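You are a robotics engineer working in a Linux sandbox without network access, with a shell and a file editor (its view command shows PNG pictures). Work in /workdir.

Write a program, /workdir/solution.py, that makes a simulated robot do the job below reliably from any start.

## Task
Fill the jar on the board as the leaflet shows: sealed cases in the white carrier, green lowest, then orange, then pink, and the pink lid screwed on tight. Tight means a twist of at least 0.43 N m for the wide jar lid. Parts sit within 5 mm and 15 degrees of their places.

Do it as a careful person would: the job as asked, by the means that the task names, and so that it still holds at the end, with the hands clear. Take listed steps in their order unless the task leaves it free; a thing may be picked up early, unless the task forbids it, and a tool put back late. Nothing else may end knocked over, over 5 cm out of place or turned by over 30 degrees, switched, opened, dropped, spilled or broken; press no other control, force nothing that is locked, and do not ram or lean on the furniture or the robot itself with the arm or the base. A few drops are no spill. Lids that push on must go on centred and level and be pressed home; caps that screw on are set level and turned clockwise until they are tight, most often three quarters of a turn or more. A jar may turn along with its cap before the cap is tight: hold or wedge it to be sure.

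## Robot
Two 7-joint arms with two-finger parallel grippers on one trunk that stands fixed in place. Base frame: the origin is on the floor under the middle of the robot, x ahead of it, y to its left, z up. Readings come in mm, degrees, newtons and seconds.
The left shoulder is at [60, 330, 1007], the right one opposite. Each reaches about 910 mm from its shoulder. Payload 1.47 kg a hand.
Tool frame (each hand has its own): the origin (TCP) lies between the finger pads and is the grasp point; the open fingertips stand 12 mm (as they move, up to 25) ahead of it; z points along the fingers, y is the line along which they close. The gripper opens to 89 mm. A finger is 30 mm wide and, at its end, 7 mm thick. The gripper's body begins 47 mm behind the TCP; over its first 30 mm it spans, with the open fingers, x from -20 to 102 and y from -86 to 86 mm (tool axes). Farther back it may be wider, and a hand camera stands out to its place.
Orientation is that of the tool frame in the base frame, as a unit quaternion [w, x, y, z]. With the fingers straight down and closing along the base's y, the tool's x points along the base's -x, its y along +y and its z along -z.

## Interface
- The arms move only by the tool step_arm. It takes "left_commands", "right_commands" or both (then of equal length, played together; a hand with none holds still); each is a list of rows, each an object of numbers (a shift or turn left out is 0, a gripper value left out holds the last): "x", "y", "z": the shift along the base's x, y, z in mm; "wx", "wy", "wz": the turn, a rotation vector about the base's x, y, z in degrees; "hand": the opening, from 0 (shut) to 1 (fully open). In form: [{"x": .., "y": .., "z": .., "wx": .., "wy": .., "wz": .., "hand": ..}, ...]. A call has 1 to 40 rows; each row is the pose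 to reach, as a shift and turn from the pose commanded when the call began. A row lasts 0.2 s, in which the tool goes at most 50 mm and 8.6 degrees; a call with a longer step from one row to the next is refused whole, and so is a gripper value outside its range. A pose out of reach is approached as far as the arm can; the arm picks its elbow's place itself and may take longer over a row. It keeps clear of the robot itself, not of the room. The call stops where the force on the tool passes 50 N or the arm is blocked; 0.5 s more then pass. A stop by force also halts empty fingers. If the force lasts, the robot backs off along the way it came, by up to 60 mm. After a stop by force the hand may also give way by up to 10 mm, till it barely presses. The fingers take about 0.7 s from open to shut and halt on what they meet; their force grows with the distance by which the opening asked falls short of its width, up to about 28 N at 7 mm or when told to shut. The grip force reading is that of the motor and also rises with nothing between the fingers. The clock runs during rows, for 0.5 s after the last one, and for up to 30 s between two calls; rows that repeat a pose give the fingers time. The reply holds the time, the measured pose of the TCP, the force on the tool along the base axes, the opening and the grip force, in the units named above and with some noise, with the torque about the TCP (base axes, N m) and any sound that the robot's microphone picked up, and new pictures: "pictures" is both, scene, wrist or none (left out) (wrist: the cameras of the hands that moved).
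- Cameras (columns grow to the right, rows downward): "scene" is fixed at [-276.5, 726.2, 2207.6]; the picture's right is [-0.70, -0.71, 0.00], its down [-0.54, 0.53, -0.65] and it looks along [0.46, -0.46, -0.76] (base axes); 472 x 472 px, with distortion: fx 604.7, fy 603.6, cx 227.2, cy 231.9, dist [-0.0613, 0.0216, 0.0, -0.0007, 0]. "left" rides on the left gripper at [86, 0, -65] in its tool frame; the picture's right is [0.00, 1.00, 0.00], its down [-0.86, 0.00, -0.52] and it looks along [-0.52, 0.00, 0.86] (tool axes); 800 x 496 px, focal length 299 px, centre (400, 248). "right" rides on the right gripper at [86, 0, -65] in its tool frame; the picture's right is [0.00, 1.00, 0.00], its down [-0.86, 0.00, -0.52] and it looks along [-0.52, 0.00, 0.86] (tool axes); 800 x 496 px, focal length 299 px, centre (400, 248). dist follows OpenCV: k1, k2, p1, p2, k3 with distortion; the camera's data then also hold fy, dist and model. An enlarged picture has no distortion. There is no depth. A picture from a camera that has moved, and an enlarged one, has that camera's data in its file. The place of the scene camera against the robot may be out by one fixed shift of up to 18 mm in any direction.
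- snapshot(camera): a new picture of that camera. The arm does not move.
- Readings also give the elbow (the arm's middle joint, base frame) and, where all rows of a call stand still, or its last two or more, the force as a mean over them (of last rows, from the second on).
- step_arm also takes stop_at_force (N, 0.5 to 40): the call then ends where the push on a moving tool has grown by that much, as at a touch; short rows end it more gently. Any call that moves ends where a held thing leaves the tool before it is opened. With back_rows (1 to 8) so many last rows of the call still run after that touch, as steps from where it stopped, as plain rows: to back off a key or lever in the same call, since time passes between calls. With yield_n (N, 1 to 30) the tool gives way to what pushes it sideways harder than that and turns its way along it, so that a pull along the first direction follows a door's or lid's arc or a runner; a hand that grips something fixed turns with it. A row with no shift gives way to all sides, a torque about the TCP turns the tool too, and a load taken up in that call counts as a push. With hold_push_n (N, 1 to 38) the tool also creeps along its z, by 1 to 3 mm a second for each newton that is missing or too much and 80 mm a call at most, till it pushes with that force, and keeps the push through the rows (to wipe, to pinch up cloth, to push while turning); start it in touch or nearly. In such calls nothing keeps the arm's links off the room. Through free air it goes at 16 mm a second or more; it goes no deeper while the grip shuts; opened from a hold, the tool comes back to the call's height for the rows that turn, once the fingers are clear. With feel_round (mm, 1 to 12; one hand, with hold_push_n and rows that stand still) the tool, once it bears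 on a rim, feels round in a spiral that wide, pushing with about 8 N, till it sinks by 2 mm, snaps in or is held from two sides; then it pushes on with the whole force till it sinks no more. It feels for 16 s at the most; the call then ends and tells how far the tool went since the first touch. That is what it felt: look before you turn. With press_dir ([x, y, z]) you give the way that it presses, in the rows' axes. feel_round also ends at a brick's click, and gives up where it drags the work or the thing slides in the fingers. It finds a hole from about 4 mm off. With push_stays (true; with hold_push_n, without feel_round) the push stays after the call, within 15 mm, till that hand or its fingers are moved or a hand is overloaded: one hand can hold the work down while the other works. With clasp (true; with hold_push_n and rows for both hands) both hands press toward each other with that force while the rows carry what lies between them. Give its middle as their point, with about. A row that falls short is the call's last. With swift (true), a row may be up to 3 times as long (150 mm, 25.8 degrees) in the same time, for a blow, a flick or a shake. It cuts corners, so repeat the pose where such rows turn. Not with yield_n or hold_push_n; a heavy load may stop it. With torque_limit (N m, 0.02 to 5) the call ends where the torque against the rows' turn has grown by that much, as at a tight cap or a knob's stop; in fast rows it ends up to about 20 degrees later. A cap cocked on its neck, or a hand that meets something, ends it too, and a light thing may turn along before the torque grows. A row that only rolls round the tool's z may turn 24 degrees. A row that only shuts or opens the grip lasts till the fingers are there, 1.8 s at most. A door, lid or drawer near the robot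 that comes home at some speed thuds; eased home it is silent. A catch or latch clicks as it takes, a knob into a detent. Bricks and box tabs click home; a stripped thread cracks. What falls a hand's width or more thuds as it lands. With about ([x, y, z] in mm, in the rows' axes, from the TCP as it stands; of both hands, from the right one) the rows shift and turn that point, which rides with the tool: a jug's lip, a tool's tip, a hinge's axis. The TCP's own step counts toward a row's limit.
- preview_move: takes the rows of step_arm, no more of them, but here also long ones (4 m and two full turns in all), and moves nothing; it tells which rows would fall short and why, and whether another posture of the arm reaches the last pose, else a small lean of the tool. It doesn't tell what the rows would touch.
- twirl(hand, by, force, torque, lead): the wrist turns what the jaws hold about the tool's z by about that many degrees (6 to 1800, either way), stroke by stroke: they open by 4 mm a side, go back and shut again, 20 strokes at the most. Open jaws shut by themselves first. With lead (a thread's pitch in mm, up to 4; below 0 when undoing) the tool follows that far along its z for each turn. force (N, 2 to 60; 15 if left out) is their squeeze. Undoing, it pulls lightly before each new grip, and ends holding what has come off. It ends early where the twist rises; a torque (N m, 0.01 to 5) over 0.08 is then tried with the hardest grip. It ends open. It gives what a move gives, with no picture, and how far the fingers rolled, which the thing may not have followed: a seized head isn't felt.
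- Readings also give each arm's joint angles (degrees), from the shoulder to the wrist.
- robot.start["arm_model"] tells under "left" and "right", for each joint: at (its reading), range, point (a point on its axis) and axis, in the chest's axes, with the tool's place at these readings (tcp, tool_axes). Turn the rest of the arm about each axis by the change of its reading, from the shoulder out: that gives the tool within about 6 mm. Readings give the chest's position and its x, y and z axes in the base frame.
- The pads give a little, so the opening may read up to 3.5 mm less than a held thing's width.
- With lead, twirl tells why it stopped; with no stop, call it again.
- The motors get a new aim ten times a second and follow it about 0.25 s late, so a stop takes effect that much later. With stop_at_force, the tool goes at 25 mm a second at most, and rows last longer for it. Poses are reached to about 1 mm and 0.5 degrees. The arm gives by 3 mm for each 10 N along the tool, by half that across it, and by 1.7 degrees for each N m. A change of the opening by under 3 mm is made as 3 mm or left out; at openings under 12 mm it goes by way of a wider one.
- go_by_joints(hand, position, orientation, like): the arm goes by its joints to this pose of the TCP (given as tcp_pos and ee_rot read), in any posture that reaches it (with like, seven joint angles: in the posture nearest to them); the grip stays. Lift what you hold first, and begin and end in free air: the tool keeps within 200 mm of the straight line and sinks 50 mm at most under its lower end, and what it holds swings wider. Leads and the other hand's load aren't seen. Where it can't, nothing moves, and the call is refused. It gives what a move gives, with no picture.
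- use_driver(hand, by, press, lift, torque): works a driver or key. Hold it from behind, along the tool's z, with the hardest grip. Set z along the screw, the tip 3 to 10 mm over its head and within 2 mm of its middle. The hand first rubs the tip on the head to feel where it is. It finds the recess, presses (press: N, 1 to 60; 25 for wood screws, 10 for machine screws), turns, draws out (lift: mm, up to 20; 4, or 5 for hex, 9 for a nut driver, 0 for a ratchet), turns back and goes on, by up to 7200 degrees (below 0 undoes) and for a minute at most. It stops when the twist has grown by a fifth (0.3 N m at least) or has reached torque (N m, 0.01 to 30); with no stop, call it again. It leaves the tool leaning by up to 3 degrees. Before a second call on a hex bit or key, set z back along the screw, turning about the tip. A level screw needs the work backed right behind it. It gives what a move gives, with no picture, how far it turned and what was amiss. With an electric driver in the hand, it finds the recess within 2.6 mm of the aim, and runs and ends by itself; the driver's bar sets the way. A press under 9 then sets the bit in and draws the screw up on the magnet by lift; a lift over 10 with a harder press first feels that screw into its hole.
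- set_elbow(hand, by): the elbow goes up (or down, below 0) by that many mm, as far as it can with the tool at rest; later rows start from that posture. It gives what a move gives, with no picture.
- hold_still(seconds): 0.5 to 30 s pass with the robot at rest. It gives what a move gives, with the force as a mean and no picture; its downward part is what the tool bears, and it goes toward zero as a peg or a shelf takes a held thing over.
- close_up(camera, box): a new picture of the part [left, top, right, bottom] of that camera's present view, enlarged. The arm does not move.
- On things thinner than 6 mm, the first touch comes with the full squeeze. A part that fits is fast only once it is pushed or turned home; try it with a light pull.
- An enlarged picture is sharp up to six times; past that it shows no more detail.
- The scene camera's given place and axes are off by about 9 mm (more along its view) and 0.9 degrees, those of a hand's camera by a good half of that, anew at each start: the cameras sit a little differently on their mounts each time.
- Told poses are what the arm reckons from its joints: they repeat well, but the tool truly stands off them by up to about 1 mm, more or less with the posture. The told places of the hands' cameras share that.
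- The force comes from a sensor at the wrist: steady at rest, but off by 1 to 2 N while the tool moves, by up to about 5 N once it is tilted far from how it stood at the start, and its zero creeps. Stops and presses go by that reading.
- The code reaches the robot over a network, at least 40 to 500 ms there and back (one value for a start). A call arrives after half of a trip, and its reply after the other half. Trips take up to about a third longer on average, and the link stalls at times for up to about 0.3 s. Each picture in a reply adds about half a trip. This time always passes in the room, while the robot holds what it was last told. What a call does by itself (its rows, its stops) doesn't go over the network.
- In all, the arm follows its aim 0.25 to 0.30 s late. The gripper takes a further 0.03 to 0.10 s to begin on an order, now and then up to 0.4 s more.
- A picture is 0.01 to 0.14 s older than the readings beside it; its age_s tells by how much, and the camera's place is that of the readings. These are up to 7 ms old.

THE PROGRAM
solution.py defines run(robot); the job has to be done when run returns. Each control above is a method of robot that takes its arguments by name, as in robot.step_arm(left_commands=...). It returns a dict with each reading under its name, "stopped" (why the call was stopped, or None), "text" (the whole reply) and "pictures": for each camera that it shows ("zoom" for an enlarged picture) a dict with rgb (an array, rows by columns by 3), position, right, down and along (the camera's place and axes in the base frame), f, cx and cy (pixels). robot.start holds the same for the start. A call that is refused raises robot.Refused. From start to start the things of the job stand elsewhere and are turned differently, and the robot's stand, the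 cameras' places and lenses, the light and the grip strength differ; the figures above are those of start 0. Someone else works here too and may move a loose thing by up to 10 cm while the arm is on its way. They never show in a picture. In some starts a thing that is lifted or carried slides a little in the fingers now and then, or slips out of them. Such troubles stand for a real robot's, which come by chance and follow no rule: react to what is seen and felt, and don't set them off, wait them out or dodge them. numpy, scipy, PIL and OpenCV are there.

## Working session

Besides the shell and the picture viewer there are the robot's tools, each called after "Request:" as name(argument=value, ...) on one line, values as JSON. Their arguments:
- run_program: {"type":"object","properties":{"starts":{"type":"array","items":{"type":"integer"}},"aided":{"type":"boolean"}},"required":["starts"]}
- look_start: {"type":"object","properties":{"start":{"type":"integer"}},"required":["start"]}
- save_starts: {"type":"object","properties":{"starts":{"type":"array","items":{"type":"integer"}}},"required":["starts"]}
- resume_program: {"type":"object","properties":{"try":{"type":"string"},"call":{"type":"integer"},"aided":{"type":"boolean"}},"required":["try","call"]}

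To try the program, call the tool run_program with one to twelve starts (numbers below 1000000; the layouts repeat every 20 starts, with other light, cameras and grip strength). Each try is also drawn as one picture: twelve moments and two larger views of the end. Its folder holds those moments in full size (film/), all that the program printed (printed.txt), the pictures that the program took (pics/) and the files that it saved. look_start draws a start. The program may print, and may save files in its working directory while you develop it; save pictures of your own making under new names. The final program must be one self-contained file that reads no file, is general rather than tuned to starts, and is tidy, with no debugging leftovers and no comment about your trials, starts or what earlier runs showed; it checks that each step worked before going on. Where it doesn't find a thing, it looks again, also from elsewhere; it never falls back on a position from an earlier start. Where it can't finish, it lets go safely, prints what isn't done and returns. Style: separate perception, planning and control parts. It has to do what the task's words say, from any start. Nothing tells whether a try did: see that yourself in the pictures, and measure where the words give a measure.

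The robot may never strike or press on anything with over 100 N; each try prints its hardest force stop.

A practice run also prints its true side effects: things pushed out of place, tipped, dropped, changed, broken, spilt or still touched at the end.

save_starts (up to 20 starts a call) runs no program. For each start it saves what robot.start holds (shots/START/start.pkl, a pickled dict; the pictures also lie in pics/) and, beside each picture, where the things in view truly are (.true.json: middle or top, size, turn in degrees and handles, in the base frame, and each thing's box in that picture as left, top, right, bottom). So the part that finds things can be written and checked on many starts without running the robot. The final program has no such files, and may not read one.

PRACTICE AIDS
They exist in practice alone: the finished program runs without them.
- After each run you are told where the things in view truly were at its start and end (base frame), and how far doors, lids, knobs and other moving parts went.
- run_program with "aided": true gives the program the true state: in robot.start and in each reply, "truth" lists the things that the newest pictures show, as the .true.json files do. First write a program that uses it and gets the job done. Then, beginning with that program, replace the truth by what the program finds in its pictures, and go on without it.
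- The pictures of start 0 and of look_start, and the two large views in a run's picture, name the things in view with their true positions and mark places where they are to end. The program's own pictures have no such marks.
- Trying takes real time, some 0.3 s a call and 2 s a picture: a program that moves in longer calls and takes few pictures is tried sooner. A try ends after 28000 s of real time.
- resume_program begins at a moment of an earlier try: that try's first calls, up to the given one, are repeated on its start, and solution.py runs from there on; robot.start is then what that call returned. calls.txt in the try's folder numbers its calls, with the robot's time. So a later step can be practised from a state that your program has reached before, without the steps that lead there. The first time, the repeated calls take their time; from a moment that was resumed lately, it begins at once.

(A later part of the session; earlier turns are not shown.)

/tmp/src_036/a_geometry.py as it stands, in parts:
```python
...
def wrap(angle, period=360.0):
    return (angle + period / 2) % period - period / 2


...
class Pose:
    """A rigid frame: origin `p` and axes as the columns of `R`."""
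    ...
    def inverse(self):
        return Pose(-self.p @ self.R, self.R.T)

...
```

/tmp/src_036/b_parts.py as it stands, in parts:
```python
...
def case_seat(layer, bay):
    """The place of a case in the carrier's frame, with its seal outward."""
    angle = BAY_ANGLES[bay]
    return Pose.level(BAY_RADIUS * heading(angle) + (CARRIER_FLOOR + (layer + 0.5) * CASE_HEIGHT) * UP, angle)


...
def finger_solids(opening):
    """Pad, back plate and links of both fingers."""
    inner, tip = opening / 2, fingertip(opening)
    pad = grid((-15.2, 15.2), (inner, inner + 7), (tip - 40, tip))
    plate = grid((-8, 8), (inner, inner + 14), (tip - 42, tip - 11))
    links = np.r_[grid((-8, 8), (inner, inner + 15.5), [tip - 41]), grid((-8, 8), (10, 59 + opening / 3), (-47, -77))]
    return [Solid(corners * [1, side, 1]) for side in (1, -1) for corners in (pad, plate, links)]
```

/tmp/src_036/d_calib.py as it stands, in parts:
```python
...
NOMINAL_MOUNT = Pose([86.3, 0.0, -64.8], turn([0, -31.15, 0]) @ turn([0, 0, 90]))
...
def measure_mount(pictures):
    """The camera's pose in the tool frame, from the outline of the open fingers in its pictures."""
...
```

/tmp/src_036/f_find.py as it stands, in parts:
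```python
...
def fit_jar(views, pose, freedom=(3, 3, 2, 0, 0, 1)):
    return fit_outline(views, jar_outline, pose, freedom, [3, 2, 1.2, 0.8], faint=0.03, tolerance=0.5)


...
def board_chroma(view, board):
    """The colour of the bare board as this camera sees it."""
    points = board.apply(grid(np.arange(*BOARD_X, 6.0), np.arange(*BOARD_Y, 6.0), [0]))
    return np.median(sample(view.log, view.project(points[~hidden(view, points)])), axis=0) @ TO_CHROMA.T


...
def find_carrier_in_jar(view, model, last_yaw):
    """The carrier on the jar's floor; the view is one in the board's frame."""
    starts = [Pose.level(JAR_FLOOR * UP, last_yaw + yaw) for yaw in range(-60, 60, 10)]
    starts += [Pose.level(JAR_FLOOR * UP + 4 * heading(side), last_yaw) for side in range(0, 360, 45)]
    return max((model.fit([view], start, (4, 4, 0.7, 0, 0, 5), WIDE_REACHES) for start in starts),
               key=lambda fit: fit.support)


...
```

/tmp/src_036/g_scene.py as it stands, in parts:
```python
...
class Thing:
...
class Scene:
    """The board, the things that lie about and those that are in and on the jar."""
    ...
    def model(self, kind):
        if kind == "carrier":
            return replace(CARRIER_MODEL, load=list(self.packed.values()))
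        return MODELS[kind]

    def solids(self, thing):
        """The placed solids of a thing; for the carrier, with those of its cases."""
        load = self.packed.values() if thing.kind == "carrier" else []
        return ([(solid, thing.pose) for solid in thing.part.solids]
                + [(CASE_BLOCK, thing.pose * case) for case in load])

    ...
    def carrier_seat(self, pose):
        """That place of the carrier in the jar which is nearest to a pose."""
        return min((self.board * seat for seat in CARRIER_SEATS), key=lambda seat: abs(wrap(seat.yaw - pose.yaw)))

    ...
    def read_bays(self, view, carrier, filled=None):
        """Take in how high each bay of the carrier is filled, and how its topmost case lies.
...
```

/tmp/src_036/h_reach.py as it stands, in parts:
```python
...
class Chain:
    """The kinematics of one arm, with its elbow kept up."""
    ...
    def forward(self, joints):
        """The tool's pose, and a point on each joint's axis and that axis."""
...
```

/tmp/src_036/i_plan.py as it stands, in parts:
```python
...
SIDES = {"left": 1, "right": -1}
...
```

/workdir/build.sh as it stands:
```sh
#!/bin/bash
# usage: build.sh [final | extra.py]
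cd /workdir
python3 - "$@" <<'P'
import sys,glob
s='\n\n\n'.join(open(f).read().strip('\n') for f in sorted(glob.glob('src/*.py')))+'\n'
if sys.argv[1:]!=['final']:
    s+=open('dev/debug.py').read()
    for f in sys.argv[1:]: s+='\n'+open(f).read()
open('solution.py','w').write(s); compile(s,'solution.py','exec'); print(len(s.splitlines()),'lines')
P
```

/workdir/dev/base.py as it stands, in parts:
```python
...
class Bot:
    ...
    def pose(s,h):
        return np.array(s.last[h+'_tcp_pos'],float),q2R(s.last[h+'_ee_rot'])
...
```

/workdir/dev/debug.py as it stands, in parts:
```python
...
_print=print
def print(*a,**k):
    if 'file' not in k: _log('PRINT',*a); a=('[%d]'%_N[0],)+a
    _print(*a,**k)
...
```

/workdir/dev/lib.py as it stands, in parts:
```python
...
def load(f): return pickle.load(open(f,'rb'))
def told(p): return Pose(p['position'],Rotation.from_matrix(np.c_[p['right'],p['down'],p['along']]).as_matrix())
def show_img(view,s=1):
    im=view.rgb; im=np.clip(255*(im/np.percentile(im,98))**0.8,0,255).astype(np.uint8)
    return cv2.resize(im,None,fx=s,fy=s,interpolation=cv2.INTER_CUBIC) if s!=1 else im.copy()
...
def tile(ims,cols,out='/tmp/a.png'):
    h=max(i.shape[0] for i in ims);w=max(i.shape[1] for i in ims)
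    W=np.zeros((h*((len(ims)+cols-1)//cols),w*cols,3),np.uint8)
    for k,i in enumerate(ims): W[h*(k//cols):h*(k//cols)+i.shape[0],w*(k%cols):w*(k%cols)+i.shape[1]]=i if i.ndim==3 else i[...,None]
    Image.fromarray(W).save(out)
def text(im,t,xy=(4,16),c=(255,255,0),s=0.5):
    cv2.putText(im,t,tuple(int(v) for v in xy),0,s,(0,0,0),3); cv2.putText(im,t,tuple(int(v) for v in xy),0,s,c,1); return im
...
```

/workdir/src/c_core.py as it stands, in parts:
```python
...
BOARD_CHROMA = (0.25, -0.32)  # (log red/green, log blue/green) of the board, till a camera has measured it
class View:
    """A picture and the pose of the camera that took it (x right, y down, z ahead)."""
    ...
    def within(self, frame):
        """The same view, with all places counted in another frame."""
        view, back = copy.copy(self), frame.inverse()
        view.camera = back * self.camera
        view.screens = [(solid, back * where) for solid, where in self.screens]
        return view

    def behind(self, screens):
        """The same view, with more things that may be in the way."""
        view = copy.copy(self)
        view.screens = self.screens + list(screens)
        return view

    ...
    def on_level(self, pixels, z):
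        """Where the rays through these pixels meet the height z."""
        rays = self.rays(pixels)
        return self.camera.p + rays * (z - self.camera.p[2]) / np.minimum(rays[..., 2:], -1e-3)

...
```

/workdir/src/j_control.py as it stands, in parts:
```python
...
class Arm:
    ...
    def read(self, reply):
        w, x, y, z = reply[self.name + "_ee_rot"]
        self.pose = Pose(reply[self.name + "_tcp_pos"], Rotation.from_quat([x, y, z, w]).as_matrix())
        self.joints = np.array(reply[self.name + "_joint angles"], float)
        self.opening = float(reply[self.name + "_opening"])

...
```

Request:
resume_program(try="036_start703", call=202)

```text
start 703: the program ran to its end; ended at 351 s after 0 calls; force stops 0; side effects: none; picture: runs/037_start703/film.png
truly, at the start (base frame, mm): case carrier middle [312.0, 87.0, 805.0], turned 89.0 degrees; sealed case middle [501.0, 232.0, 770.0], turned 53.0 degrees; sealed case middle [425.0, 241.0, 770.0], turned -141.0 degrees; sealed case middle [276.0, -55.0, 765.0], turned -79.0 degrees; sealed case middle [413.0, 172.0, 770.0], turned 108.0 degrees; sealed case middle [384.0, -14.0, 770.0], turned -46.0 degrees; sealed case middle [421.0, -88.0, 770.0], turned -177.0 degrees; sealed case middle [478.0, 353.0, 765.0], turned 109.0 degrees; sealed case middle [487.0, -94.0, 770.0], turned 163.0 degrees; sealed case middle [284.0, 195.0, 767.0], turned 125.0 degrees; wide jar lid middle [455.0, -231.0, 780.0], turned 97.0 degrees; wide jar middle [487.0, 60.0, 810.0], turned -90.0 degrees; jar board middle [427.0, 60.0, 759.0], turned -90.0 degrees; jar leaflet middle [670.0, -275.0, 883.0], turned -90.0 degrees; jar lid middle [655.0, 2.0, 859.0], turned -160.0 degrees
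truly, at the end (base frame, mm): case carrier middle [488.0, 61.0, 809.0], turned -180.0 degrees; sealed case middle [502.0, 84.0, 778.0], turned 152.0 degrees; sealed case middle [461.0, 60.0, 778.0], turned -90.0 degrees; sealed case middle [502.0, 37.0, 778.0], turned 28.0 degrees; sealed case middle [461.0, 59.0, 796.0], turned -89.0 degrees; sealed case middle [501.0, 36.0, 796.0], turned 26.0 degrees; sealed case middle [503.0, 87.0, 796.0], turned 148.0 degrees; sealed case middle [502.0, 36.0, 813.0], turned 30.0 degrees; sealed case middle [502.0, 85.0, 813.0], turned 150.0 degrees; sealed case middle [284.0, 195.0, 767.0], turned 125.0 degrees; wide jar lid middle [455.0, -231.0, 780.0], turned 97.0 degrees; jar board middle [427.0, 60.0, 759.0], turned -90.0 degrees; wide jar middle [488.0, 60.0, 810.0], turned -90.0 degrees; case lid middle [603.0, 392.0, 769.0], turned to -0.0 degrees (shut 0.0, open 170.0); spare case middle [603.0, 392.0, 759.0], turned -96.0 degrees; knobbed jar middle [655.0, 2.0, 800.0], turned -160.0 degrees
truly, parts that move: case lid turns from 0 (shut) to 170 (open) degrees: -0 at the start, -0 to -0 on the way, -0 at the end; case lid turns from 0 (shut) to 170 (open) degrees: -0 at the start, -0 to -0 on the way, -0 at the end; case lid turns from 0 (shut) to 170 (open) degrees: -0 at the start, -0 to -0 on the way, -0 at the end; case lid turns from 0 (shut) to 170 (open) degrees: -0 at the start, -0 to -0 on the way, -0 at the end
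me_s: 350.9
left_tcp_pos: [280.1, 390.0, 1279.7]
left_ee_rot: [0.001, -0.611, 0.791, 0.0]
left_ft_force: [-0.1, -0.2, -0.2]
left_ft_torque: [0.04, -0.02, -0.02]
left_opening: 38.8
left_grip_force: 0.1
left_joint angles: [-12.7, -30.7, -1.2, 90.2, -0.7, 120.3, -118.7]
left_elbow: [-42.1, 308.0, 1285.9]
right_tcp_pos: [257.7, 189.9, 809.4]
right_ee_rot: [0.06, 0.912, 0.321, 0.248]
right_ft_force: [-0.2, 0.9, 0.7]
right_ft_torque: [-0.1, 0.03, -0.05]
right_opening: 44.8
right_grip_force: 0.0
right_joint angles: [85.8, 25.3, -10.1, 115.8, -41.9, 36.7, 72.0]
right_elbow: [82.1, -159.0, 1250.1]
right hand out of reach, approached as far as the arm can: row 2 (row 2: the arm would meet the other arm; short by 8.0 mm and 0.0 degrees)
right joints allow a turn about the tool's z of: [10.0, -250.0]
chest position: [-0.0, -0.0, 1006.9]
chest axes: [[1.0, 0.0, 0.0], [0.0, 1.0, 0.0], [0.0, 0.0, 1.0]]
calls 0 robot s 0.0 real s 0
```

```bash
cd /workdir; cat > exp/stuck.py <<'P'
def RESUME(robot):
    def pv(**row):
        r=robot.preview_move(right_commands=[row]); t=r['text']
        _print(row, '|', t[:260].replace('\n',' '))
    for k in 'xyz':
        for s in(-20,20): pv(**{k:s})
    for k in ('wx','wy','wz'):
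        for s in(-6,6): pv(**{k:s})
    pv(z=100)
    import pickle
    st=pickle.load(open('/workdir/shots/3/start.pkl','rb'))
    chest=Pose(st["chest position"], np.transpose(st["chest axes"]))
    for n in SIDES:
        c=Chain(st['arm_model'][n],chest); t,p,a=c.forward(np.array(robot.start[n+'_joint angles'])); _print(n,t.p,p.round().tolist())
P
./build.sh exp/stuck.py
```

```text
2499 lines
```

Request:
resume_program(try="036_start703", call=202)

```text
start 703: the program ran to its end; ended at 353 s after 13 calls; force stops 0; side effects: none; picture: runs/038_start703/film.png
truly, at the start (base frame, mm): case carrier middle [312.0, 87.0, 805.0], turned 89.0 degrees; sealed case middle [501.0, 232.0, 770.0], turned 53.0 degrees; sealed case middle [425.0, 241.0, 770.0], turned -141.0 degrees; sealed case middle [276.0, -55.0, 765.0], turned -79.0 degrees; sealed case middle [413.0, 172.0, 770.0], turned 108.0 degrees; sealed case middle [384.0, -14.0, 770.0], turned -46.0 degrees; sealed case middle [421.0, -88.0, 770.0], turned -177.0 degrees; sealed case middle [478.0, 353.0, 765.0], turned 109.0 degrees; sealed case middle [487.0, -94.0, 770.0], turned 163.0 degrees; sealed case middle [284.0, 195.0, 767.0], turned 125.0 degrees; wide jar lid middle [455.0, -231.0, 780.0], turned 97.0 degrees; wide jar middle [487.0, 60.0, 810.0], turned -90.0 degrees; jar board middle [427.0, 60.0, 759.0], turned -90.0 degrees; jar leaflet middle [670.0, -275.0, 883.0], turned -90.0 degrees; jar lid middle [655.0, 2.0, 859.0], turned -160.0 degrees
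truly, at the end (base frame, mm): case carrier middle [488.0, 61.0, 809.0], turned -180.0 degrees; sealed case middle [502.0, 84.0, 778.0], turned 152.0 degrees; sealed case middle [461.0, 60.0, 778.0], turned -90.0 degrees; sealed case middle [461.0, 59.0, 796.0], turned -89.0 degrees; sealed case middle [501.0, 36.0, 796.0], turned 26.0 degrees; sealed case middle [503.0, 87.0, 796.0], turned 148.0 degrees; sealed case middle [502.0, 36.0, 813.0], turned 30.0 degrees; sealed case middle [502.0, 85.0, 813.0], turned 150.0 degrees; sealed case middle [284.0, 195.0, 767.0], turned 125.0 degrees; wide jar lid middle [455.0, -231.0, 780.0], turned 97.0 degrees; jar board middle [427.0, 60.0, 759.0], turned -90.0 degrees; wide jar middle [488.0, 60.0, 810.0], turned -90.0 degrees; case lid middle [603.0, 392.0, 769.0], turned to -0.0 degrees (shut 0.0, open 170.0); spare case middle [603.0, 392.0, 759.0], turned -96.0 degrees; knobbed jar middle [655.0, 2.0, 800.0], turned -160.0 degrees; jar lid middle [655.0, 2.0, 859.0], turned -160.0 degrees
truly, parts that move: case lid turns from 0 (shut) to 170 (open) degrees: -0 at the start, -0 to -0 on the way, -0 at the end
{'x': -20} | right hand would fall short: row 1 (row 1: the arm would meet the other arm; short by 20.0 mm and 0.0 degrees; no clear posture reaches the last pose from here; it does with the tool turned by [10.0, 9.0, 6.0] degrees about the base axes)
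{'x': 20} | every row is in reach
{'y': -20} | every row is in reach
{'y': 20} | right hand would fall short: row 1 (row 1: the arm would meet the other arm; short by 20.0 mm and 0.0 degrees; no clear posture reaches the last pose from here; it does with the tool turned by [10.0, 9.0, 6.0] degrees about the base axes)
{'z': -20} | right hand would fall short: row 1 (row 1: the arm would meet the other arm; short by 20.0 mm and 0.0 degrees; no clear posture reaches the last pose from here; it does with the tool turned by [10.0, 9.0, 6.0] degrees about the base axes)
{'z': 20} | every row is in reach
{'wx': -6} | right hand would fall short: row 1 (row 1: the arm would meet the other arm; short by 0.0 mm and 6.0 degrees; no clear posture reaches the last pose from here; it does with the tool turned by [10.0, 10.0, 5.0] degrees about the base axes)
{'wx': 6} | every row is in reach
{'wy': -6} | right hand would fall short: row 1 (row 1: the arm would meet the other arm; short by 0.0 mm and 6.0 degrees; no clear posture reaches the last pose from here; it does with the tool turned by [9.0, 9.0, 7.0] degrees about the base axes)
{'wy': 6} | every row is in reach
{'wz': -6} | right hand would fall short: row 1 (row 1: the arm would meet the other arm; short by 0.0 mm and 6.0 degrees; no clear posture reaches the last pose from here; it does with the tool turned by [11.0, 8.0, 6.0] degrees about the base axes)
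{'wz': 6} | every row is in reach
{'z': 100} | every row is in reach
left [ 280.3  390.  1279.7] [[60.0, 330.0, 1007.0], [60.0, 330.0, 1007.0], [-86.0, 297.0, 1259.0], [-42.0, 308.0, 1286.0], [206.0, 371.0, 1526.0], [206.0, 371.0, 1526.0], [280.0, 390.0, 1430.0]]
right [258.1 190.2 809.9] [[60.0, -330.0, 1007.0], [60.0, -330.0, 1007.0], [69.0, -205.0, 1272.0], [82.0, -159.0, 1250.0], [161.0, 106.0, 1034.0], [161.0, 106.0, 1034.0], [185.0, 183.0, 940.0]]
calls 0 robot s 0.0 real s 7
```

```bash
cd /workdir; cat dev/see.py; cat /tmp/L.sh; for s in 700 701 704 706; do echo == $s; tail -32 runs/036_start$s/calls.txt | awk '{printf "%s:%s ", $1, $4}'; echo; ls runs/036_start$s/pics | grep png | tail -9 | tr '\n' ' '; echo; done; cat exp/lid1.py | head -60
```

```text
exec(open('/workdir/dev/lib.py').read())
def replies(d):
    out=[]
    with open(d+'/replies.pkl','rb') as f:
        while True:
            try: out.append(pickle.load(f))
            except EOFError: return out
def picture(R,n):
    p=dict(list(R[n][2]['pictures'].values())[0]); p['rgb']=cv2.imdecode(p['rgb'],-1); return p
def rundir(a): return a if '/' in a else sorted(glob.glob('/workdir/runs/*_start'+a))[-1]
if __name__=='__main__':
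    ims=[]; cols=3; sc=0.66
    for a in sys.argv[1:]:
        if a[0]=='c': cols=int(a[1:]); continue
        if a[0]=='s': sc=float(a[1:]); continue
        d,ns=a.split(':'); R=replies(rundir(d))
        for n in ns.split(','):
            im=show_img(View(picture(R,int(n)),Pose())); ims.append(text(cv2.resize(im,None,fx=sc,fy=sc,interpolation=cv2.INTER_AREA),f'{d}:{n}'))
    tile(ims,cols)
L(){ awk -v A=$2 -v B=$3 '{c=substr($0,2,4)+0} c>=A && c<=B' runs/$1/log.txt | grep -v -E "drift|go_b" | sed -E 's/ +/ /g; s/T \[[^]]*\] j7 -?[0-9]+//' | cut -c1-${4:-170}; }
== 700
254:step_arm 255:hold_still 256:step_arm 257:step_arm 258:step_arm 259:step_arm 260:step_arm 261:step_arm 262:step_arm 263:go_by_joints 264:close_up 265:go_by_joints 266:go_by_joints 267:step_arm 268:snapshot 269:step_arm 270:close_up 271:step_arm 272:step_arm 273:step_arm 274:step_arm 275:go_by_joints 276:close_up 277:step_arm 278:step_arm 279:step_arm 280:close_up 281:twirl 282:step_arm 283:close_up 284:step_arm 285:go_by_joints 
290_zoom.png 293_zoom.png 294_zoom.png 306_zoom.png 310_right.png 313_zoom.png 319_zoom.png 323_zoom.png 327_zoom.png 
== 701
277:step_arm 278:hold_still 279:step_arm 280:step_arm 281:step_arm 282:step_arm 283:step_arm 284:step_arm 285:step_arm 286:go_by_joints 287:close_up 288:go_by_joints 289:go_by_joints 290:step_arm 291:snapshot 292:step_arm 293:close_up 294:step_arm 295:step_arm 296:step_arm 297:step_arm 298:go_by_joints 299:close_up 300:step_arm 301:step_arm 302:step_arm 303:close_up 304:twirl 305:step_arm 306:close_up 307:step_arm 308:go_by_joints 
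313_zoom.png 317_zoom.png 318_zoom.png 329_zoom.png 334_right.png 336_zoom.png 342_zoom.png 346_zoom.png 350_zoom.png 
== 704
224:close_up 225:step_arm 226:hold_still 227:step_arm 228:step_arm 229:step_arm 230:step_arm 231:step_arm 232:step_arm 233:step_arm 234:go_by_joints 235:close_up 236:go_by_joints 237:step_arm 238:snapshot 239:step_arm 240:close_up 241:step_arm 242:step_arm 243:step_arm 244:step_arm 245:go_by_joints 246:close_up 247:step_arm 248:step_arm 249:step_arm 250:close_up 251:twirl 252:step_arm 253:close_up 254:step_arm 255:go_by_joints 
248_zoom.png 260_zoom.png 261_zoom.png 273_zoom.png 276_left.png 278_zoom.png 285_zoom.png 289_zoom.png 293_zoom.png 
== 706
266:close_up 267:step_arm 268:hold_still 269:step_arm 270:step_arm 271:step_arm 272:step_arm 273:step_arm 274:step_arm 275:step_arm 276:go_by_joints 277:close_up 278:go_by_joints 279:step_arm 280:snapshot 281:step_arm 282:close_up 283:step_arm 284:step_arm 285:step_arm 286:step_arm 287:go_by_joints 288:close_up 289:step_arm 290:step_arm 291:step_arm 292:close_up 293:twirl 294:step_arm 295:close_up 296:step_arm 297:go_by_joints 
301_zoom.png 304_zoom.png 305_zoom.png 317_zoom.png 320_left.png 322_zoom.png 329_zoom.png 333_zoom.png 337_zoom.png 
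def RESUME(robot):
    job=_restore(robot,'/workdir/runs/031_start681/ck/231.pkl')
    def m(l): _truth(job,l); _fine(job,l)
    m('before')
    job.place_lid(); m('placed'); arm=job.arm
    tw=arm.screw(200, 1.3*LID_TIGHT, LID_PITCH); m('run down %.2f'%tw)
    tw=arm.screw(540, 1.3*LID_TIGHT, LID_PITCH); m('tighten %.2f'%tw)
```

```bash
cd /workdir; for d in runs/035_start*; do echo "$d $(grep -h CARRIER $d/log.txt | tail -1 | cut -c12-) | $(grep -c centre_carrier $d/log.txt)"; done; . /tmp/L.sh; tail -42 runs/035_start684/log.txt | cut -c1-220
```

```text
runs/035_start684     CARRIER [ 0.6  1.2 -0.1] yaw 0.1 tilt 0.0 worst 1.7 best 1.4  | 0
runs/035_start685     CARRIER [0.8 1.2 0.3] yaw 0.5 tilt 0.0 worst 3.1 best 2.9  | 2
runs/035_start686     CARRIER [ 0.9 -0.8 -0. ] yaw -0.1 tilt 0.0 worst 2.4 best 2.1  | 2
runs/035_start687     CARRIER [-0.2 -0.5  0.7] yaw -0.0 tilt 0.0 worst 2.6 best 2.0  | 0
runs/035_start688     CARRIER [-0.9  0.1  0.3] yaw -0.2 tilt 0.0 worst 2.1 best 2.1  | 1
runs/035_start689     CARRIER [-0.9  0.8  0.1] yaw 0.6 tilt 0.0 worst 2.6 best 2.3  | 0
runs/035_start690     CARRIER [0.4 0.5 0.3] yaw 0.1 tilt 0.0 worst 2.9 best 2.2 off | 2
runs/035_start691     CARRIER [ 1.3 -2.  -0.1] yaw -0.1 tilt 0.0 worst 3.0 best 2.2 off | 2
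runs/035_start692     CARRIER [ 0.6  0.9 -0.2] yaw 0.1 tilt 0.0 worst 2.5 best 1.8  | 0
runs/035_start693     CARRIER [ 0.7 -0.1  0.3] yaw 0.2 tilt 0.0 worst 2.6 best 2.3  | 2
runs/035_start694     CARRIER [-0.  -0.1  0.3] yaw 0.2 tilt 0.0 worst 3.0 best 2.8  | 1
runs/035_start695     CARRIER [ 0.1 -0.4  0.4] yaw 0.2 tilt 0.0 worst 2.6 best 2.0  | 0
[183 315.1]    fit ['carrier'] sup 0.71 [487.4   9.6 765.8] yaw -59.9 tilt 0.0 moved [-0.2  0.4  0.1 -0.  -0.   0.1]
[183 315.1]    BAYS 9 p0: 0° 0.7 -0.3 z-0.3 t1 s0.81 l0.70 | p1: -0° -0.0 -0.5 z-0.2 t0 s0.80 l0.70 | p2: -0° -0.6 0.7 z-0.4 t0 s0.78 l0.70
[184 321.9] l go_b  [487.5   9.1 972.6] err [ 0.1 -0.2 -0.3 -0.2  0.   0.4] open 38.9 F [-0.1, 0.6, 0.1] T [-0.08, -0.02, 0.0] j7 -158  
[185 322.9] l step  [487.5   9.  972.6] err [ 0.1 -0.3 -0.3 -0.2  0.  -0.2] open 34.0 F [-0.3, 0.3, 0.2] T [-0.05, -0.05, 0.0] j7 -158  
[186 322.9]    view l f 662 pose drift [ 0.1 -0.2  0.1  0.1 -0.  -0. ]
[186 322.9]    find_carrier_in_jar sup 0.48 [1.3 0.1 4.3] yaw -59.6 tilt 0.0
[186 322.9]    find_lid_on_jar sup 0.22 [-5.5 -3.3 85.1] yaw 0.0 tilt 6.6
[186 322.9]    BAYS 9 p0: -0° 0.2 -1.0 z0.3 t1 s0.69 l0.68 | p1: -0° -0.3 0.5 z0.1 t0 s0.74 l0.69 | p2: -0° 0.5 0.7 z-0.2 t0 s0.68 l0.73
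[186 322.9]    fit_jar sup 0.49 [487.3   9.3 760.4] yaw -0.2 tilt 0.0
[186 322.9]    CARRIER [ 0.6  1.2 -0.1] yaw 0.1 tilt 0.0 worst 1.7 best 1.4 
[186 322.9] ===== close_jar
[186 322.9]    plan knob_move 0.4s ('left', 'lid', '[ 484.9 -175.7  760. ] yaw -0.0 tilt 0.0', 'grip', 'w 28 slant 0 tip [ 0.  0. 25.]', 'bay', None, 'goal', '[487.3   9.3 849.2] yaw 29.8 tilt 0.0')
[187 331.3] l go_b  [ 485.2 -174.5  927.3] err [ 0.3  1.2  1.1 -0.1 -0.1  0.2] open 34.0 F [-0.2, 0.4, 0.2] T [-0.06, -0.04, 0.0] j7 -160  
[188 333.1] l step  [ 484.7 -176.3  925.5] err [-0.2 -0.6 -0.7 -0.1  0.   0.1] open 46.0 F [0.0, 0.4, -0.1] T [-0.05, 0.0, 0.01] j7 -160  
[189 333.1]    view l f 299 pose drift [ 0.  -0.4  0.4  0.1 -0.   0. ]
[189 333.1]    spot lid sup 0.47 [ 484.5 -175.2  761.4] yaw 0.0 tilt 0.3 rested [ 484.8 -175.4  760.4] 
[189 333.1]    fit ['lid'] sup 0.48 [ 484.5 -175.2  761.3] yaw 0.3 tilt 0.3 moved [-0.4  0.5  1.3  0.1  0.2  0.3]
[189 333.1]    plan knob_move 0.1s ('left', 'lid', '[ 484.9 -175.4  760.4] yaw 0.3 tilt 0.0', 'grip', 'w 28 slant 0 tip [ 0.  0. 25.]', 'bay', None, 'goal', '[487.3   9.3 849.2] yaw 29.8 tilt 0.0')
[190 335.0] l step  [ 485.  -175.4  841.3] err [ 0.1 -0.   1.1 -0.1 -0.1 -0.1] open 46.0 F [-0.3, 0.4, 0.7] T [-0.06, -0.05, 0.01] j7 -160  
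[191 335.0]    view l f 554 pose drift [-0.4 -0.2 -0.2  0.1  0.1 -0.1]
[191 335.0]    fit ['lid'] sup 0.54 [ 483.8 -174.9  760.1] yaw 1.1 tilt 0.2 moved [-1.   0.5 -0.2  0.1 -0.2  0.8]
[192 336.2] l step  [ 484.2 -174.7  828.1] err [0.4 0.2 0.1 0.  0.1 0.1] open 46.0 F [-0.2, 0.3, 0.0] T [-0.04, -0.03, 0.01] j7 -159  
[193 337.7] l step touch [ 483.7 -174.9  809.7] err [-0.1 -0.  -0.3  0.   0.1  0.1] open 46.0 F [-0.2, 0.1, 0.3] T [-0.01, -0.03, 0.0] j7 -158  
[194 338.9] l step  [ 483.7 -174.9  809.9] err [-0.1 -0.  -0.1  0.   0.1  0.1] open 27.6 F [-0.4, 0.3, 0.2] T [-0.06, -0.07, 0.01] j7 -158  
[195 340.9] l step  [ 484.6 -175.1  927. ] err [-0.3  0.3  0.8  0.   0.1 -0.2] open 27.6 F [-0.2, 0.4, -0.1] T [-0.05, -0.02, 0.0] j7 -160  
[196 342.6] l go_b  [487.9  10.  926.8] err [ 0.6  0.7  0.6 -0.1  0.2 -0.1] open 27.6 F [-0.2, 0.1, -0.3] T [-0.01, -0.03, 0.0] j7 -143  
[197 342.6]    view l f 408 pose drift [-0.9 -0.2 -0.7  0.1 -0.   0. ]
[197 342.6]    find_held sup 0.46 [-0.5  0.  49.7] yaw -84.2 tilt 179.9
[197 342.6]    fit_jar sup 0.31 [486.1   9.8 760.4] yaw -0.1 tilt 0.0
[198 343.8] l step  [485.1  10.  912.8] err [-0.5  0.2 -0.3  0.1  0.2 -0.2] open 27.6 F [-0.4, 0.2, -0.3] T [-0.02, -0.04, 0.01] j7 -143  
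[199 345.6] l step touch [486.1   9.7 898.7] err [ 0.5 -0.1  7.8 -0.   0.1 -0.2] open 27.6 F [-0.4, 0.4, 0.8] T [-0.02, -0.06, 0.01] j7 -143 stopped in row 5 (left hand): the force on the tool changed by as much 
[200 346.6] l step  [486.1   9.7 898.7] err [0. 0. 0. 0. 0. 0.] open 46.4 F [-0.3, 0.4, 0.3] T [-0.06, -0.04, 0.01] j7 -143  
[201 346.6]    view l f 410 pose drift [ 0.1 -0.6  0.2  0.1 -0.  -0. ]
[201 346.6]    find_lid_on_jar sup 0.50 [ 0.6 -0.7 88.7] yaw -0.0 tilt 0.2
[202 389.2] l twir  [486.8  10.3 895.9] err [0. 0. 0. 0. 0. 0.] open 41.2 F [-0.3, 0.3, -0.1] T [-0.03, -0.04, 0.0] j7 4 the twist at the wrist rose to the torque asked for fingers rolled: 267.0; strokes: 5; stopped: the
[203 390.2] l step  [486.8  10.3 895.9] err [0. 0. 0. 0. 0. 0.] open 46.4 F [-0.3, 0.2, -0.1] T [-0.02, -0.03, 0.0] j7 4  
[204 390.2]    view l f 402 pose drift [ 0.1 -0.4 -0.   0.  -0.1 -0.1]
[204 390.2]    find_lid_on_jar sup 0.63 [ 1.7 -0.4 85. ] yaw -0.0 tilt 0.2
[205 391.5] l step  [486.8  10.8 925.5] err [-0.1  0.4  0.1  0.   0.   0. ] open 46.4 F [-0.5, 0.3, -0.4] T [-0.03, -0.06, 0.0] j7 4  
[205 391.5] ===== leave
[206 394.9] l go_b  [ 279.8  389.9 1280.1] err [-0.2 -0.1  0.1  0.3 -0.2  0.1] open 46.4 F [-0.3, 0.1, 0.2] T [-0.02, -0.04, 0.0] j7 -118  
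[206 394.9] PRINT Done: the jar is filled and its lid is tight.
```

```bash
cd /workdir; cat dev/lib.py; ls runs/036_start700/pics | grep png | head -12 | tr '\n' ' '; cat runs/036_start700/pics/306_zoom.json; cat exp/lid.py
```

```text
import sys,glob,pickle,os,time,json
for _f in sorted(glob.glob('/workdir/src/*.py')):
    exec(compile(open(_f).read(),_f,'exec'),globals())
from PIL import Image
np.set_printoptions(suppress=True,precision=2,linewidth=170)
def load(f): return pickle.load(open(f,'rb'))
def told(p): return Pose(p['position'],Rotation.from_matrix(np.c_[p['right'],p['down'],p['along']]).as_matrix())
def show_img(view,s=1):
    im=view.rgb; im=np.clip(255*(im/np.percentile(im,98))**0.8,0,255).astype(np.uint8)
    return cv2.resize(im,None,fx=s,fy=s,interpolation=cv2.INTER_CUBIC) if s!=1 else im.copy()
def dots(im,px,c=(0,255,255),s=1,r=1):
    for u in px:
        if np.all(np.abs(u)<1e4): cv2.circle(im,(int(round(((u[0]+.5)*s-.5)*16)),int(round(((u[1]+.5)*s-.5)*16))),int(r*16),c,-1,cv2.LINE_AA,4)
    return im
def tile(ims,cols,out='/tmp/a.png'):
    h=max(i.shape[0] for i in ims);w=max(i.shape[1] for i in ims)
    W=np.zeros((h*((len(ims)+cols-1)//cols),w*cols,3),np.uint8)
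    for k,i in enumerate(ims): W[h*(k//cols):h*(k//cols)+i.shape[0],w*(k%cols):w*(k%cols)+i.shape[1]]=i if i.ndim==3 else i[...,None]
    Image.fromarray(W).save(out)
def text(im,t,xy=(4,16),c=(255,255,0),s=0.5):
    cv2.putText(im,t,tuple(int(v) for v in xy),0,s,(0,0,0),3); cv2.putText(im,t,tuple(int(v) for v in xy),0,s,c,1); return im
def qpose(p,q): return Pose(p,Rotation.from_quat([*q[1:],q[0]]).as_matrix())
_mounts={}
def mount_of(d,h):
    f=f'{d}/{h}_mount.pkl'
    if not os.path.exists(f):
        if os.path.exists(f'{d}/{h}_s0.pkl'): ps=[load(g) for g in (f'{d}/{h}_s0.pkl',f'{d}/{h}_s1.pkl') if os.path.exists(g)]
        else: ps=[load('/workdir/shots/%s/start.pkl'%d.split('start')[-1])['pictures'][h]]
        m=measure_mount(ps); pickle.dump((m.pose.p,m.pose.R),open(f,'wb'))
    return Pose(*load(f))
def dview(d,name,src='told'):
    p=load(f'{d}/{name}.pkl'); h=p['cam']
    T=told(p)*NOMINAL_MOUNT.inverse() if src=='told' else qpose(p[h+'_p'],p[h+'_q'])
    v=View(p,T*mount_of(d,h)); v.tool=T; return v
def truth(d,name): return [t for t in load(d+'/truth.pkl') if t['name']==name]
DS=['/workdir/runs/009_start%d'%n for n in(25,3,28,14)]
def rectify(v,pose,half,s=4,grid_=10,hy=None):
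    hy=hy or half
    g=np.stack(np.meshgrid(np.arange(-half,half,1/s)+.5/s,-(np.arange(-hy,hy,1/s)+.5/s)),-1)
    im=sample(show_img(v),v.project(pose.apply(np.concatenate([g,g[...,:1]*0],-1)))).copy()
    if grid_:
        o=im.copy()
        for k in range(-int(half//grid_),int(half//grid_)+1):
            x=int((half+k*grid_)*s); cv2.line(o,(x,0),(x,im.shape[0]),(0,255,255),1)
            if k%2==0: cv2.putText(im,str(k*grid_),(x-8,10),0,.35,(255,0,0),1)
        for k in range(-int(hy//grid_),int(hy//grid_)+1):
            y=int((hy-k*grid_)*s); cv2.line(o,(0,y),(im.shape[1],y),(0,255,255),1)
            if k%2==0: cv2.putText(im,str(k*grid_),(0,y+4),0,.35,(255,0,0),1)
        im=(im*.8+o*.2).astype(np.uint8)
    return im
def shot_truth(n):
    T={}
    for m in (n%20,n%20+20):
        for c in('scene','left','right'):
            t=json.load(open(f'/workdir/shots/{m}/pics/000_{c}.true.json'))
            for x in t['things']:
                k=(x['name'],)+tuple(np.round(x['centre']))
                if not any(k[0]==o[0] and np.linalg.norm(np.subtract(k[1:],o[1:]))<5 for o in T): T[k]=x
    return list(T.values())
def shot_view(n,h):
    s=load(f'/workdir/shots/{n}/start.pkl'); f=f'/workdir/shots/{n}/{h}_mount.pkl'
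    if not os.path.exists(f):
        m=measure_mount([s['pictures'][h]]); pickle.dump((m.pose.p,m.pose.R),open(f,'wb'))
    T=qpose(s[h+'_tcp_pos'],s[h+'_ee_rot']); v=View(s['pictures'][h],T*Pose(*load(f))); v.tool=T; return v
def scatter(sets,xr,yr,size=700,step=0.25):
    im=np.full((size,size,3),255,np.uint8)
    f=lambda x,y:(int((x-xr[0])/(xr[1]-xr[0])*size),int(size-(y-yr[0])/(yr[1]-yr[0])*size))
    for x in np.arange(xr[0],xr[1],step): cv2.line(im,f(x,yr[0]),f(x,yr[1]),(220,220,220)); cv2.putText(im,'%.2f'%x,(f(x,0)[0],size-4),0,.35,(0,0,0))
    for y in np.arange(yr[0],yr[1],step): cv2.line(im,f(xr[0],y),f(xr[1],y),(220,220,220)); cv2.putText(im,'%.2f'%y,(0,f(0,y)[1]),0,.35,(0,0,0))
    for c,X in sets:
        for x,y in X: cv2.circle(im,f(x,y),2,c,-1)
    return im
def descend(x,score,scales,steps=(0.6,0.3,0.3,0.15)):
    score(x,True); best=score(x)
    for st in steps:
        for k in x:
            for sg in(1,-1):
                moved=False
                while True:
                    y=dict(x); y[k]+=sg*st*scales.get(k,1); s=score(y)
                    if s<=best: break
                    best,x,moved=s,y,True
                if moved: break
        score(x,True); best=score(x)
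    return x
000_left.png 000_right.png 000_scene.png 003_left.png 004_right.png 009_left.png 010_zoom.png 014_right.png 015_zoom.png 019_right.png 022_zoom.png 029_zoom.png {"position": [550.2, 11.1, 1039.1], "right": [-0.0031, 1.0, -0.0005], "down": [0.8556, 0.0029, 0.5176], "along": [0.5176, 0.0012, -0.8556], "f": 689.8, "cx": 398.4, "cy": 370.3, "age_s": 0.027}_REF=[None]
def _truth(job,label):
    T={}
    for cam in ('scene',job.arm.name):
        t=job.arm.robot.snapshot(camera=cam)['truth']; t=t.get('things',t) if isinstance(t,dict) else t
        for x in t: T[(x['name'],tuple(x['centre']))]=x
    T=list(T.values()); J=np.array([round((job.scene.board.p[0]-437)/50)*50+437,round((job.scene.board.p[1]-10)/50)*50+10])
    s=label
    for n in ('case carrier','wide jar','wide jar lid'):
        for x in T:
            if x['name']==n and np.linalg.norm(np.array(x['centre'][:2])-J)<20: s+=' | %s %s z%.0f y%.0f t%.0f'%(n.split()[-1],np.array(x['centre'][:2])-J,x['centre'][2],x['yaw'],x['tilt'])
    C={}
    for x in T:
        if x['name']=='sealed case':
            q=np.array(x['centre'][:2])-J; b=round((bearing(np.r_[q,0])-180)/120)%3
            C[(round((x['centre'][2]-778)/18),b)]=q-27.5*heading(180+120*b)[:2]
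    if _REF[0] is None: _REF[0]=C
    both=[k for k in C if k in _REF[0]]
    s+=' | n%d mean %s worst %.1f shift %s'%(len(C),np.mean(list(C.values()),0),max(map(np.linalg.norm,C.values())),np.mean([C[k]-_REF[0][k] for k in both],0))
    print(s)
_BOX={}
def _fine(job,label):
    rob=job.arm.robot; pic=rob.start['pictures']['scene']
    cam=Pose(pic['position'],np.c_[pic['right'],pic['down'],pic['along']]); P=job.scene.board.apply(50*UP)
    if 'b' not in _BOX:
        q=cam.local(P); c=np.array([pic['cx'],pic['cy']])+pic['f']*q[:2]/q[2]; _BOX['b']=np.r_[c-45,c+45].tolist()
    r=rob.close_up(camera='scene',box=_BOX['b']); t=r['truth']; t=t.get('things',t) if isinstance(t,dict) else t
    z=r['pictures']['zoom']; v=View(z,Pose(z['position'],np.c_[z['right'],z['down'],z['along']]))
    s=label
    for x in t:
        if x['name'] in('wide jar','case carrier'):
            b=np.array(x['box'],float); p=v.on_level((b[:2]+b[2:])/2,810)[:2]; _BOX.setdefault(x['name'],p)
            s+=' | %s %s box %s'%(x['name'],(p-_BOX[x['name']]).round(2).tolist(),x['box'])
    print(s,z['rgb'].shape)
```

```bash
cd /workdir; cat > dev/fin.py <<'P'
exec(open('/workdir/dev/lib.py').read())
def fpic(f):
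    p=json.load(open(f[:-4]+'.json')); p['rgb']=np.array(Image.open(f).convert('RGB')); return p
def fviews(d):
    fs=sorted(glob.glob(d+'/pics/*.png')); M={}
    for h in SIDES: M[h]=measure_mount([fpic(f) for f in fs if f.endswith(h+'.png') and not f.endswith('000_'+h+'.png')][:2]).pose
    return fs,M
def fview(f,mount,opening,chroma_=BOARD_CHROMA):
    p=fpic(f); T=told(p)*NOMINAL_MOUNT.inverse(); v=View(p,T*mount,[(s,T) for s in finger_solids(opening)],chroma_); v.tool=T; return v
P
cat > /tmp/an.py <<'P'
exec(open('/workdir/dev/fin.py').read())
for s,J in ((700,(637,10)),(701,(587,-40)),(704,(487,10)),(706,(487,10)),(702,(437,-40)),(698,(487,60))):
    d='/workdir/runs/036_start%d'%s; fs,M=fviews(d); board=Pose([*J,760.6])
    ch={h:board_chroma(fview([f for f in fs if f.endswith(h+'.png')][2],M[h],88.8),board) for h in SIDES}
    zs=[f for f in fs if 'zoom' in f]
    for f in zs[-9:-4]:
        best=None
        for h in SIDES:
            v=fview(f,M[h],34,ch[h]); 
            if abs(v.f-670)>60: continue
            sc=Scene(); sc.board=board; sc.packed={(l,b):case_seat(l,b) for l in range(3) for b in range(3)}
            c=find_carrier_in_jar(v.within(board),sc.model('carrier'),180); sc.carrier=Thing('carrier',board*c.pose)
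            j=fit_jar([v.behind(sc.solids(sc.carrier))],board,(3,3,1,0,0,1)); sc.board=j.pose
            sc.read_bays(v,sc.carrier)
            seat=sc.carrier_seat(sc.carrier.pose)
            print(s,os.path.basename(f),h,'sup %.2f %.2f'%(c.support,j.support),'jar',(j.pose.p-board.p)[:2].round(1),'carrier-jar',(sc.carrier.pose.p-j.pose.p)[:2].round(1),'yaw %.1f'%wrap(sc.carrier.pose.yaw-60,120),'tops',[((sc.carrier.pose*p).p-(seat*case_seat(*k)).p)[:2].round(1).tolist() for k,p in sc.packed.items() if k[0]==2])
P
python3 /tmp/an.py
```

```text
700 293_zoom.png left sup 0.58 0.49 jar [-0.   1.1] carrier-jar [1.2 0.8] yaw -0.5 tops [[1.0, 1.5], [1.7, 0.6], [1.2, 2.2]]
700 293_zoom.png right sup 0.51 0.22 jar [-1.1  0.2] carrier-jar [-2.5 -1.6] yaw -0.6 tops [[-2.7, -1.0], [-1.7, -1.7], [-2.5, 0.0]]
700 306_zoom.png left sup 0.56 0.52 jar [0.1 1.2] carrier-jar [0.1 0.2] yaw -0.0 tops [[-0.2, 0.8], [0.6, 0.1], [-0.1, 1.6]]
700 306_zoom.png right sup 0.51 0.22 jar [-1.7 -0.3] carrier-jar [-3.  -1.5] yaw -0.1 tops [[-3.3, -1.3], [-2.1, -1.7], [-3.2, 0.0]]
701 308_zoom.png left sup 0.72 0.54 jar [1.3 0.1] carrier-jar [ 0.7 -3.2] yaw 0.9 tops [[0.7, -3.3], [0.8, -2.9]]
701 308_zoom.png right sup 0.50 0.18 jar [ 0.1 -0.1] carrier-jar [8.7 1.4] yaw 0.3 tops [[10.2, 0.8], [8.9, 0.6]]
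701 313_zoom.png left sup 0.70 0.63 jar [ 1.  -0.1] carrier-jar [ 0.7 -3.3] yaw 1.0 tops [[0.6, -3.4], [1.6, -1.7], [0.7, -2.9]]
701 313_zoom.png right sup 0.53 0.21 jar [-0.3 -0.1] carrier-jar [8.8 1.1] yaw 0.4 tops [[10.1, 0.9], [8.8, 3.1], [9.3, 0.3]]
701 317_zoom.png left sup 0.55 0.50 jar [ 1.7 -0.2] carrier-jar [ 0.4 -2.8] yaw 1.2 tops [[0.0, -3.2], [1.0, -1.4], [0.3, -2.6]]
701 317_zoom.png right sup 0.43 0.21 jar [-0.3  0.3] carrier-jar [3.7 4.9] yaw 0.2 tops [[4.2, 4.3], [4.0, 7.1], [3.4, 4.5]]
701 329_zoom.png left sup 0.55 0.50 jar [1.4 0.1] carrier-jar [1.1 0.1] yaw 0.4 tops [[0.8, 0.2], [1.4, 0.9], [1.3, -0.2]]
701 329_zoom.png right sup 0.32 0.18 jar [ 0.6 -0.4] carrier-jar [-2.8  2.4] yaw 30.2 tops [[1.0, -11.5], [7.4, 12.6], [-16.7, 6.1]]
704 247_zoom.png left sup 0.53 0.49 jar [0.6 0.4] carrier-jar [-0.6  0.6] yaw 0.3 tops [[-1.4, -0.1], [-0.9, -0.7], [-0.2, 1.0]]
704 247_zoom.png right sup 0.44 0.30 jar [-1.3  1.6] carrier-jar [0.4 2.1] yaw 0.3 tops [[0.4, 1.4], [0.0, 1.7], [0.7, 2.2]]
704 260_zoom.png left sup 0.52 0.49 jar [0.2 0.3] carrier-jar [-0.7 -0.8] yaw 0.4 tops [[-1.5, -1.3], [-1.0, -2.0], [-0.4, -0.3]]
704 260_zoom.png right sup 0.45 0.29 jar [-1.3  1.6] carrier-jar [-0.3  0.7] yaw 0.5 tops [[-0.2, 0.3], [-0.5, 0.5], [-0.0, 0.9]]
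704 273_zoom.png left sup 0.50 0.49 jar [0.3 0.3] carrier-jar [-1.2 -0.8] yaw 0.3 tops [[-1.9, -1.0], [-1.5, -1.8], [-0.9, -0.2]]
704 273_zoom.png right sup 0.45 0.30 jar [-1.3  1.2] carrier-jar [-0.8  1.1] yaw 0.7 tops [[-0.8, 0.6], [-0.7, 1.1], [-0.7, 1.4]]
706 296_zoom.png left sup 0.63 0.53 jar [0.7 1. ] carrier-jar [0.5 0.7] yaw -0.0 tops [[0.2, 1.7], [1.0, 1.9]]
706 296_zoom.png right sup 0.45 0.21 jar [-0.1 -1.7] carrier-jar [-1.5 -2.1] yaw -0.1 tops [[-1.5, -2.0], [-1.6, -4.3]]
706 304_zoom.png left sup 0.54 0.46 jar [0.9 1.2] carrier-jar [0.8 0.6] yaw -0.2 tops [[-0.2, 1.7], [0.4, 1.6], [1.1, 1.7]]
706 304_zoom.png right sup 0.38 0.23 jar [ 1.  -0.7] carrier-jar [-0.6 -1.8] yaw 19.3 tops [[1.0, -10.8], [6.4, 4.1], [-9.1, 1.4]]
706 317_zoom.png left sup 0.53 0.45 jar [1.1 1.2] carrier-jar [ 1.8 -0.1] yaw 0.2 tops [[0.8, 0.5], [1.6, 0.9], [2.0, 0.3]]
706 317_zoom.png right sup 0.34 0.26 jar [ 1.2 -1.6] carrier-jar [-1.2 -0.3] yaw 19.1 tops [[0.3, -9.3], [5.9, 5.6], [-9.8, 2.9]]
702 413_zoom.png left sup 0.50 0.25 jar [ 0.1 -0.2] carrier-jar [2.6 1. ] yaw 0.2 tops [[3.7, 4.0], [-0.2, 2.3]]
702 413_zoom.png right sup 0.74 0.55 jar [ 0.6 -1.1] carrier-jar [1.7 0.4] yaw -0.1 tops [[2.3, 0.7], [1.7, 0.7]]
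702 422_zoom.png left sup 0.39 0.31 jar [-1.4 -0.6] carrier-jar [-0.  1.] yaw -1.4 tops [[1.2, 0.8], [-1.0, 2.6], [-0.6, 0.1]]
702 422_zoom.png right sup 0.57 0.45 jar [ 0.7 -1.2] carrier-jar [2.3 1. ] yaw -0.0 tops [[2.6, 1.1], [1.4, 0.8], [1.8, 0.8]]
702 434_zoom.png left sup 0.39 0.28 jar [-1.4 -0.5] carrier-jar [-1.8 -0.4] yaw -1.1 tops [[-0.4, -1.0], [-3.0, 1.3], [-2.2, -1.6]]
702 434_zoom.png right sup 0.57 0.45 jar [ 0.9 -1.2] carrier-jar [ 0.4 -0.2] yaw 0.6 tops [[0.8, -0.8], [-0.4, -0.1], [-0.0, -0.8]]
698 297_zoom.png left sup 0.60 0.48 jar [1.3 0.1] carrier-jar [ 1.2 -0.2] yaw 0.3 tops [[0.4, 0.2], [0.8, -0.4], [1.0, 0.4]]
698 297_zoom.png right sup 0.40 0.26 jar [-1.6 -1.1] carrier-jar [ 0.1 -1.6] yaw 8.9 tops [[0.4, -2.0], [1.3, -3.2], [1.5, -0.9]]
```

```bash
cd /workdir; cat > /tmp/an2.py <<'P'
exec(open('/workdir/dev/fin.py').read())
s=int(sys.argv[1]); J=tuple(map(float,sys.argv[2:4]))
d='/workdir/runs/036_start%d'%s; fs,M=fviews(d); board=Pose([*J,760.6])
ch={h:board_chroma(fview([f for f in fs if f.endswith(h+'.png')][2],M[h],88.8),board) for h in SIDES}
ims=[]
for f in [f for f in fs if 'zoom' in f]:
    v=fview(f,M['left'],39,ch['left'])
    c=v.on_level(v.size/2,800)
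    if np.linalg.norm(c[:2]-J)<40 or v.f<800: ims.append(text(cv2.resize(show_img(v)[:,150:650],None,fx=.42,fy=.42,interpolation=cv2.INTER_AREA),os.path.basename(f)[:3]))
print(len(ims)); tile(ims[:42],7)
P
python3 /tmp/an2.py 700 637 10
```

```text
37
```

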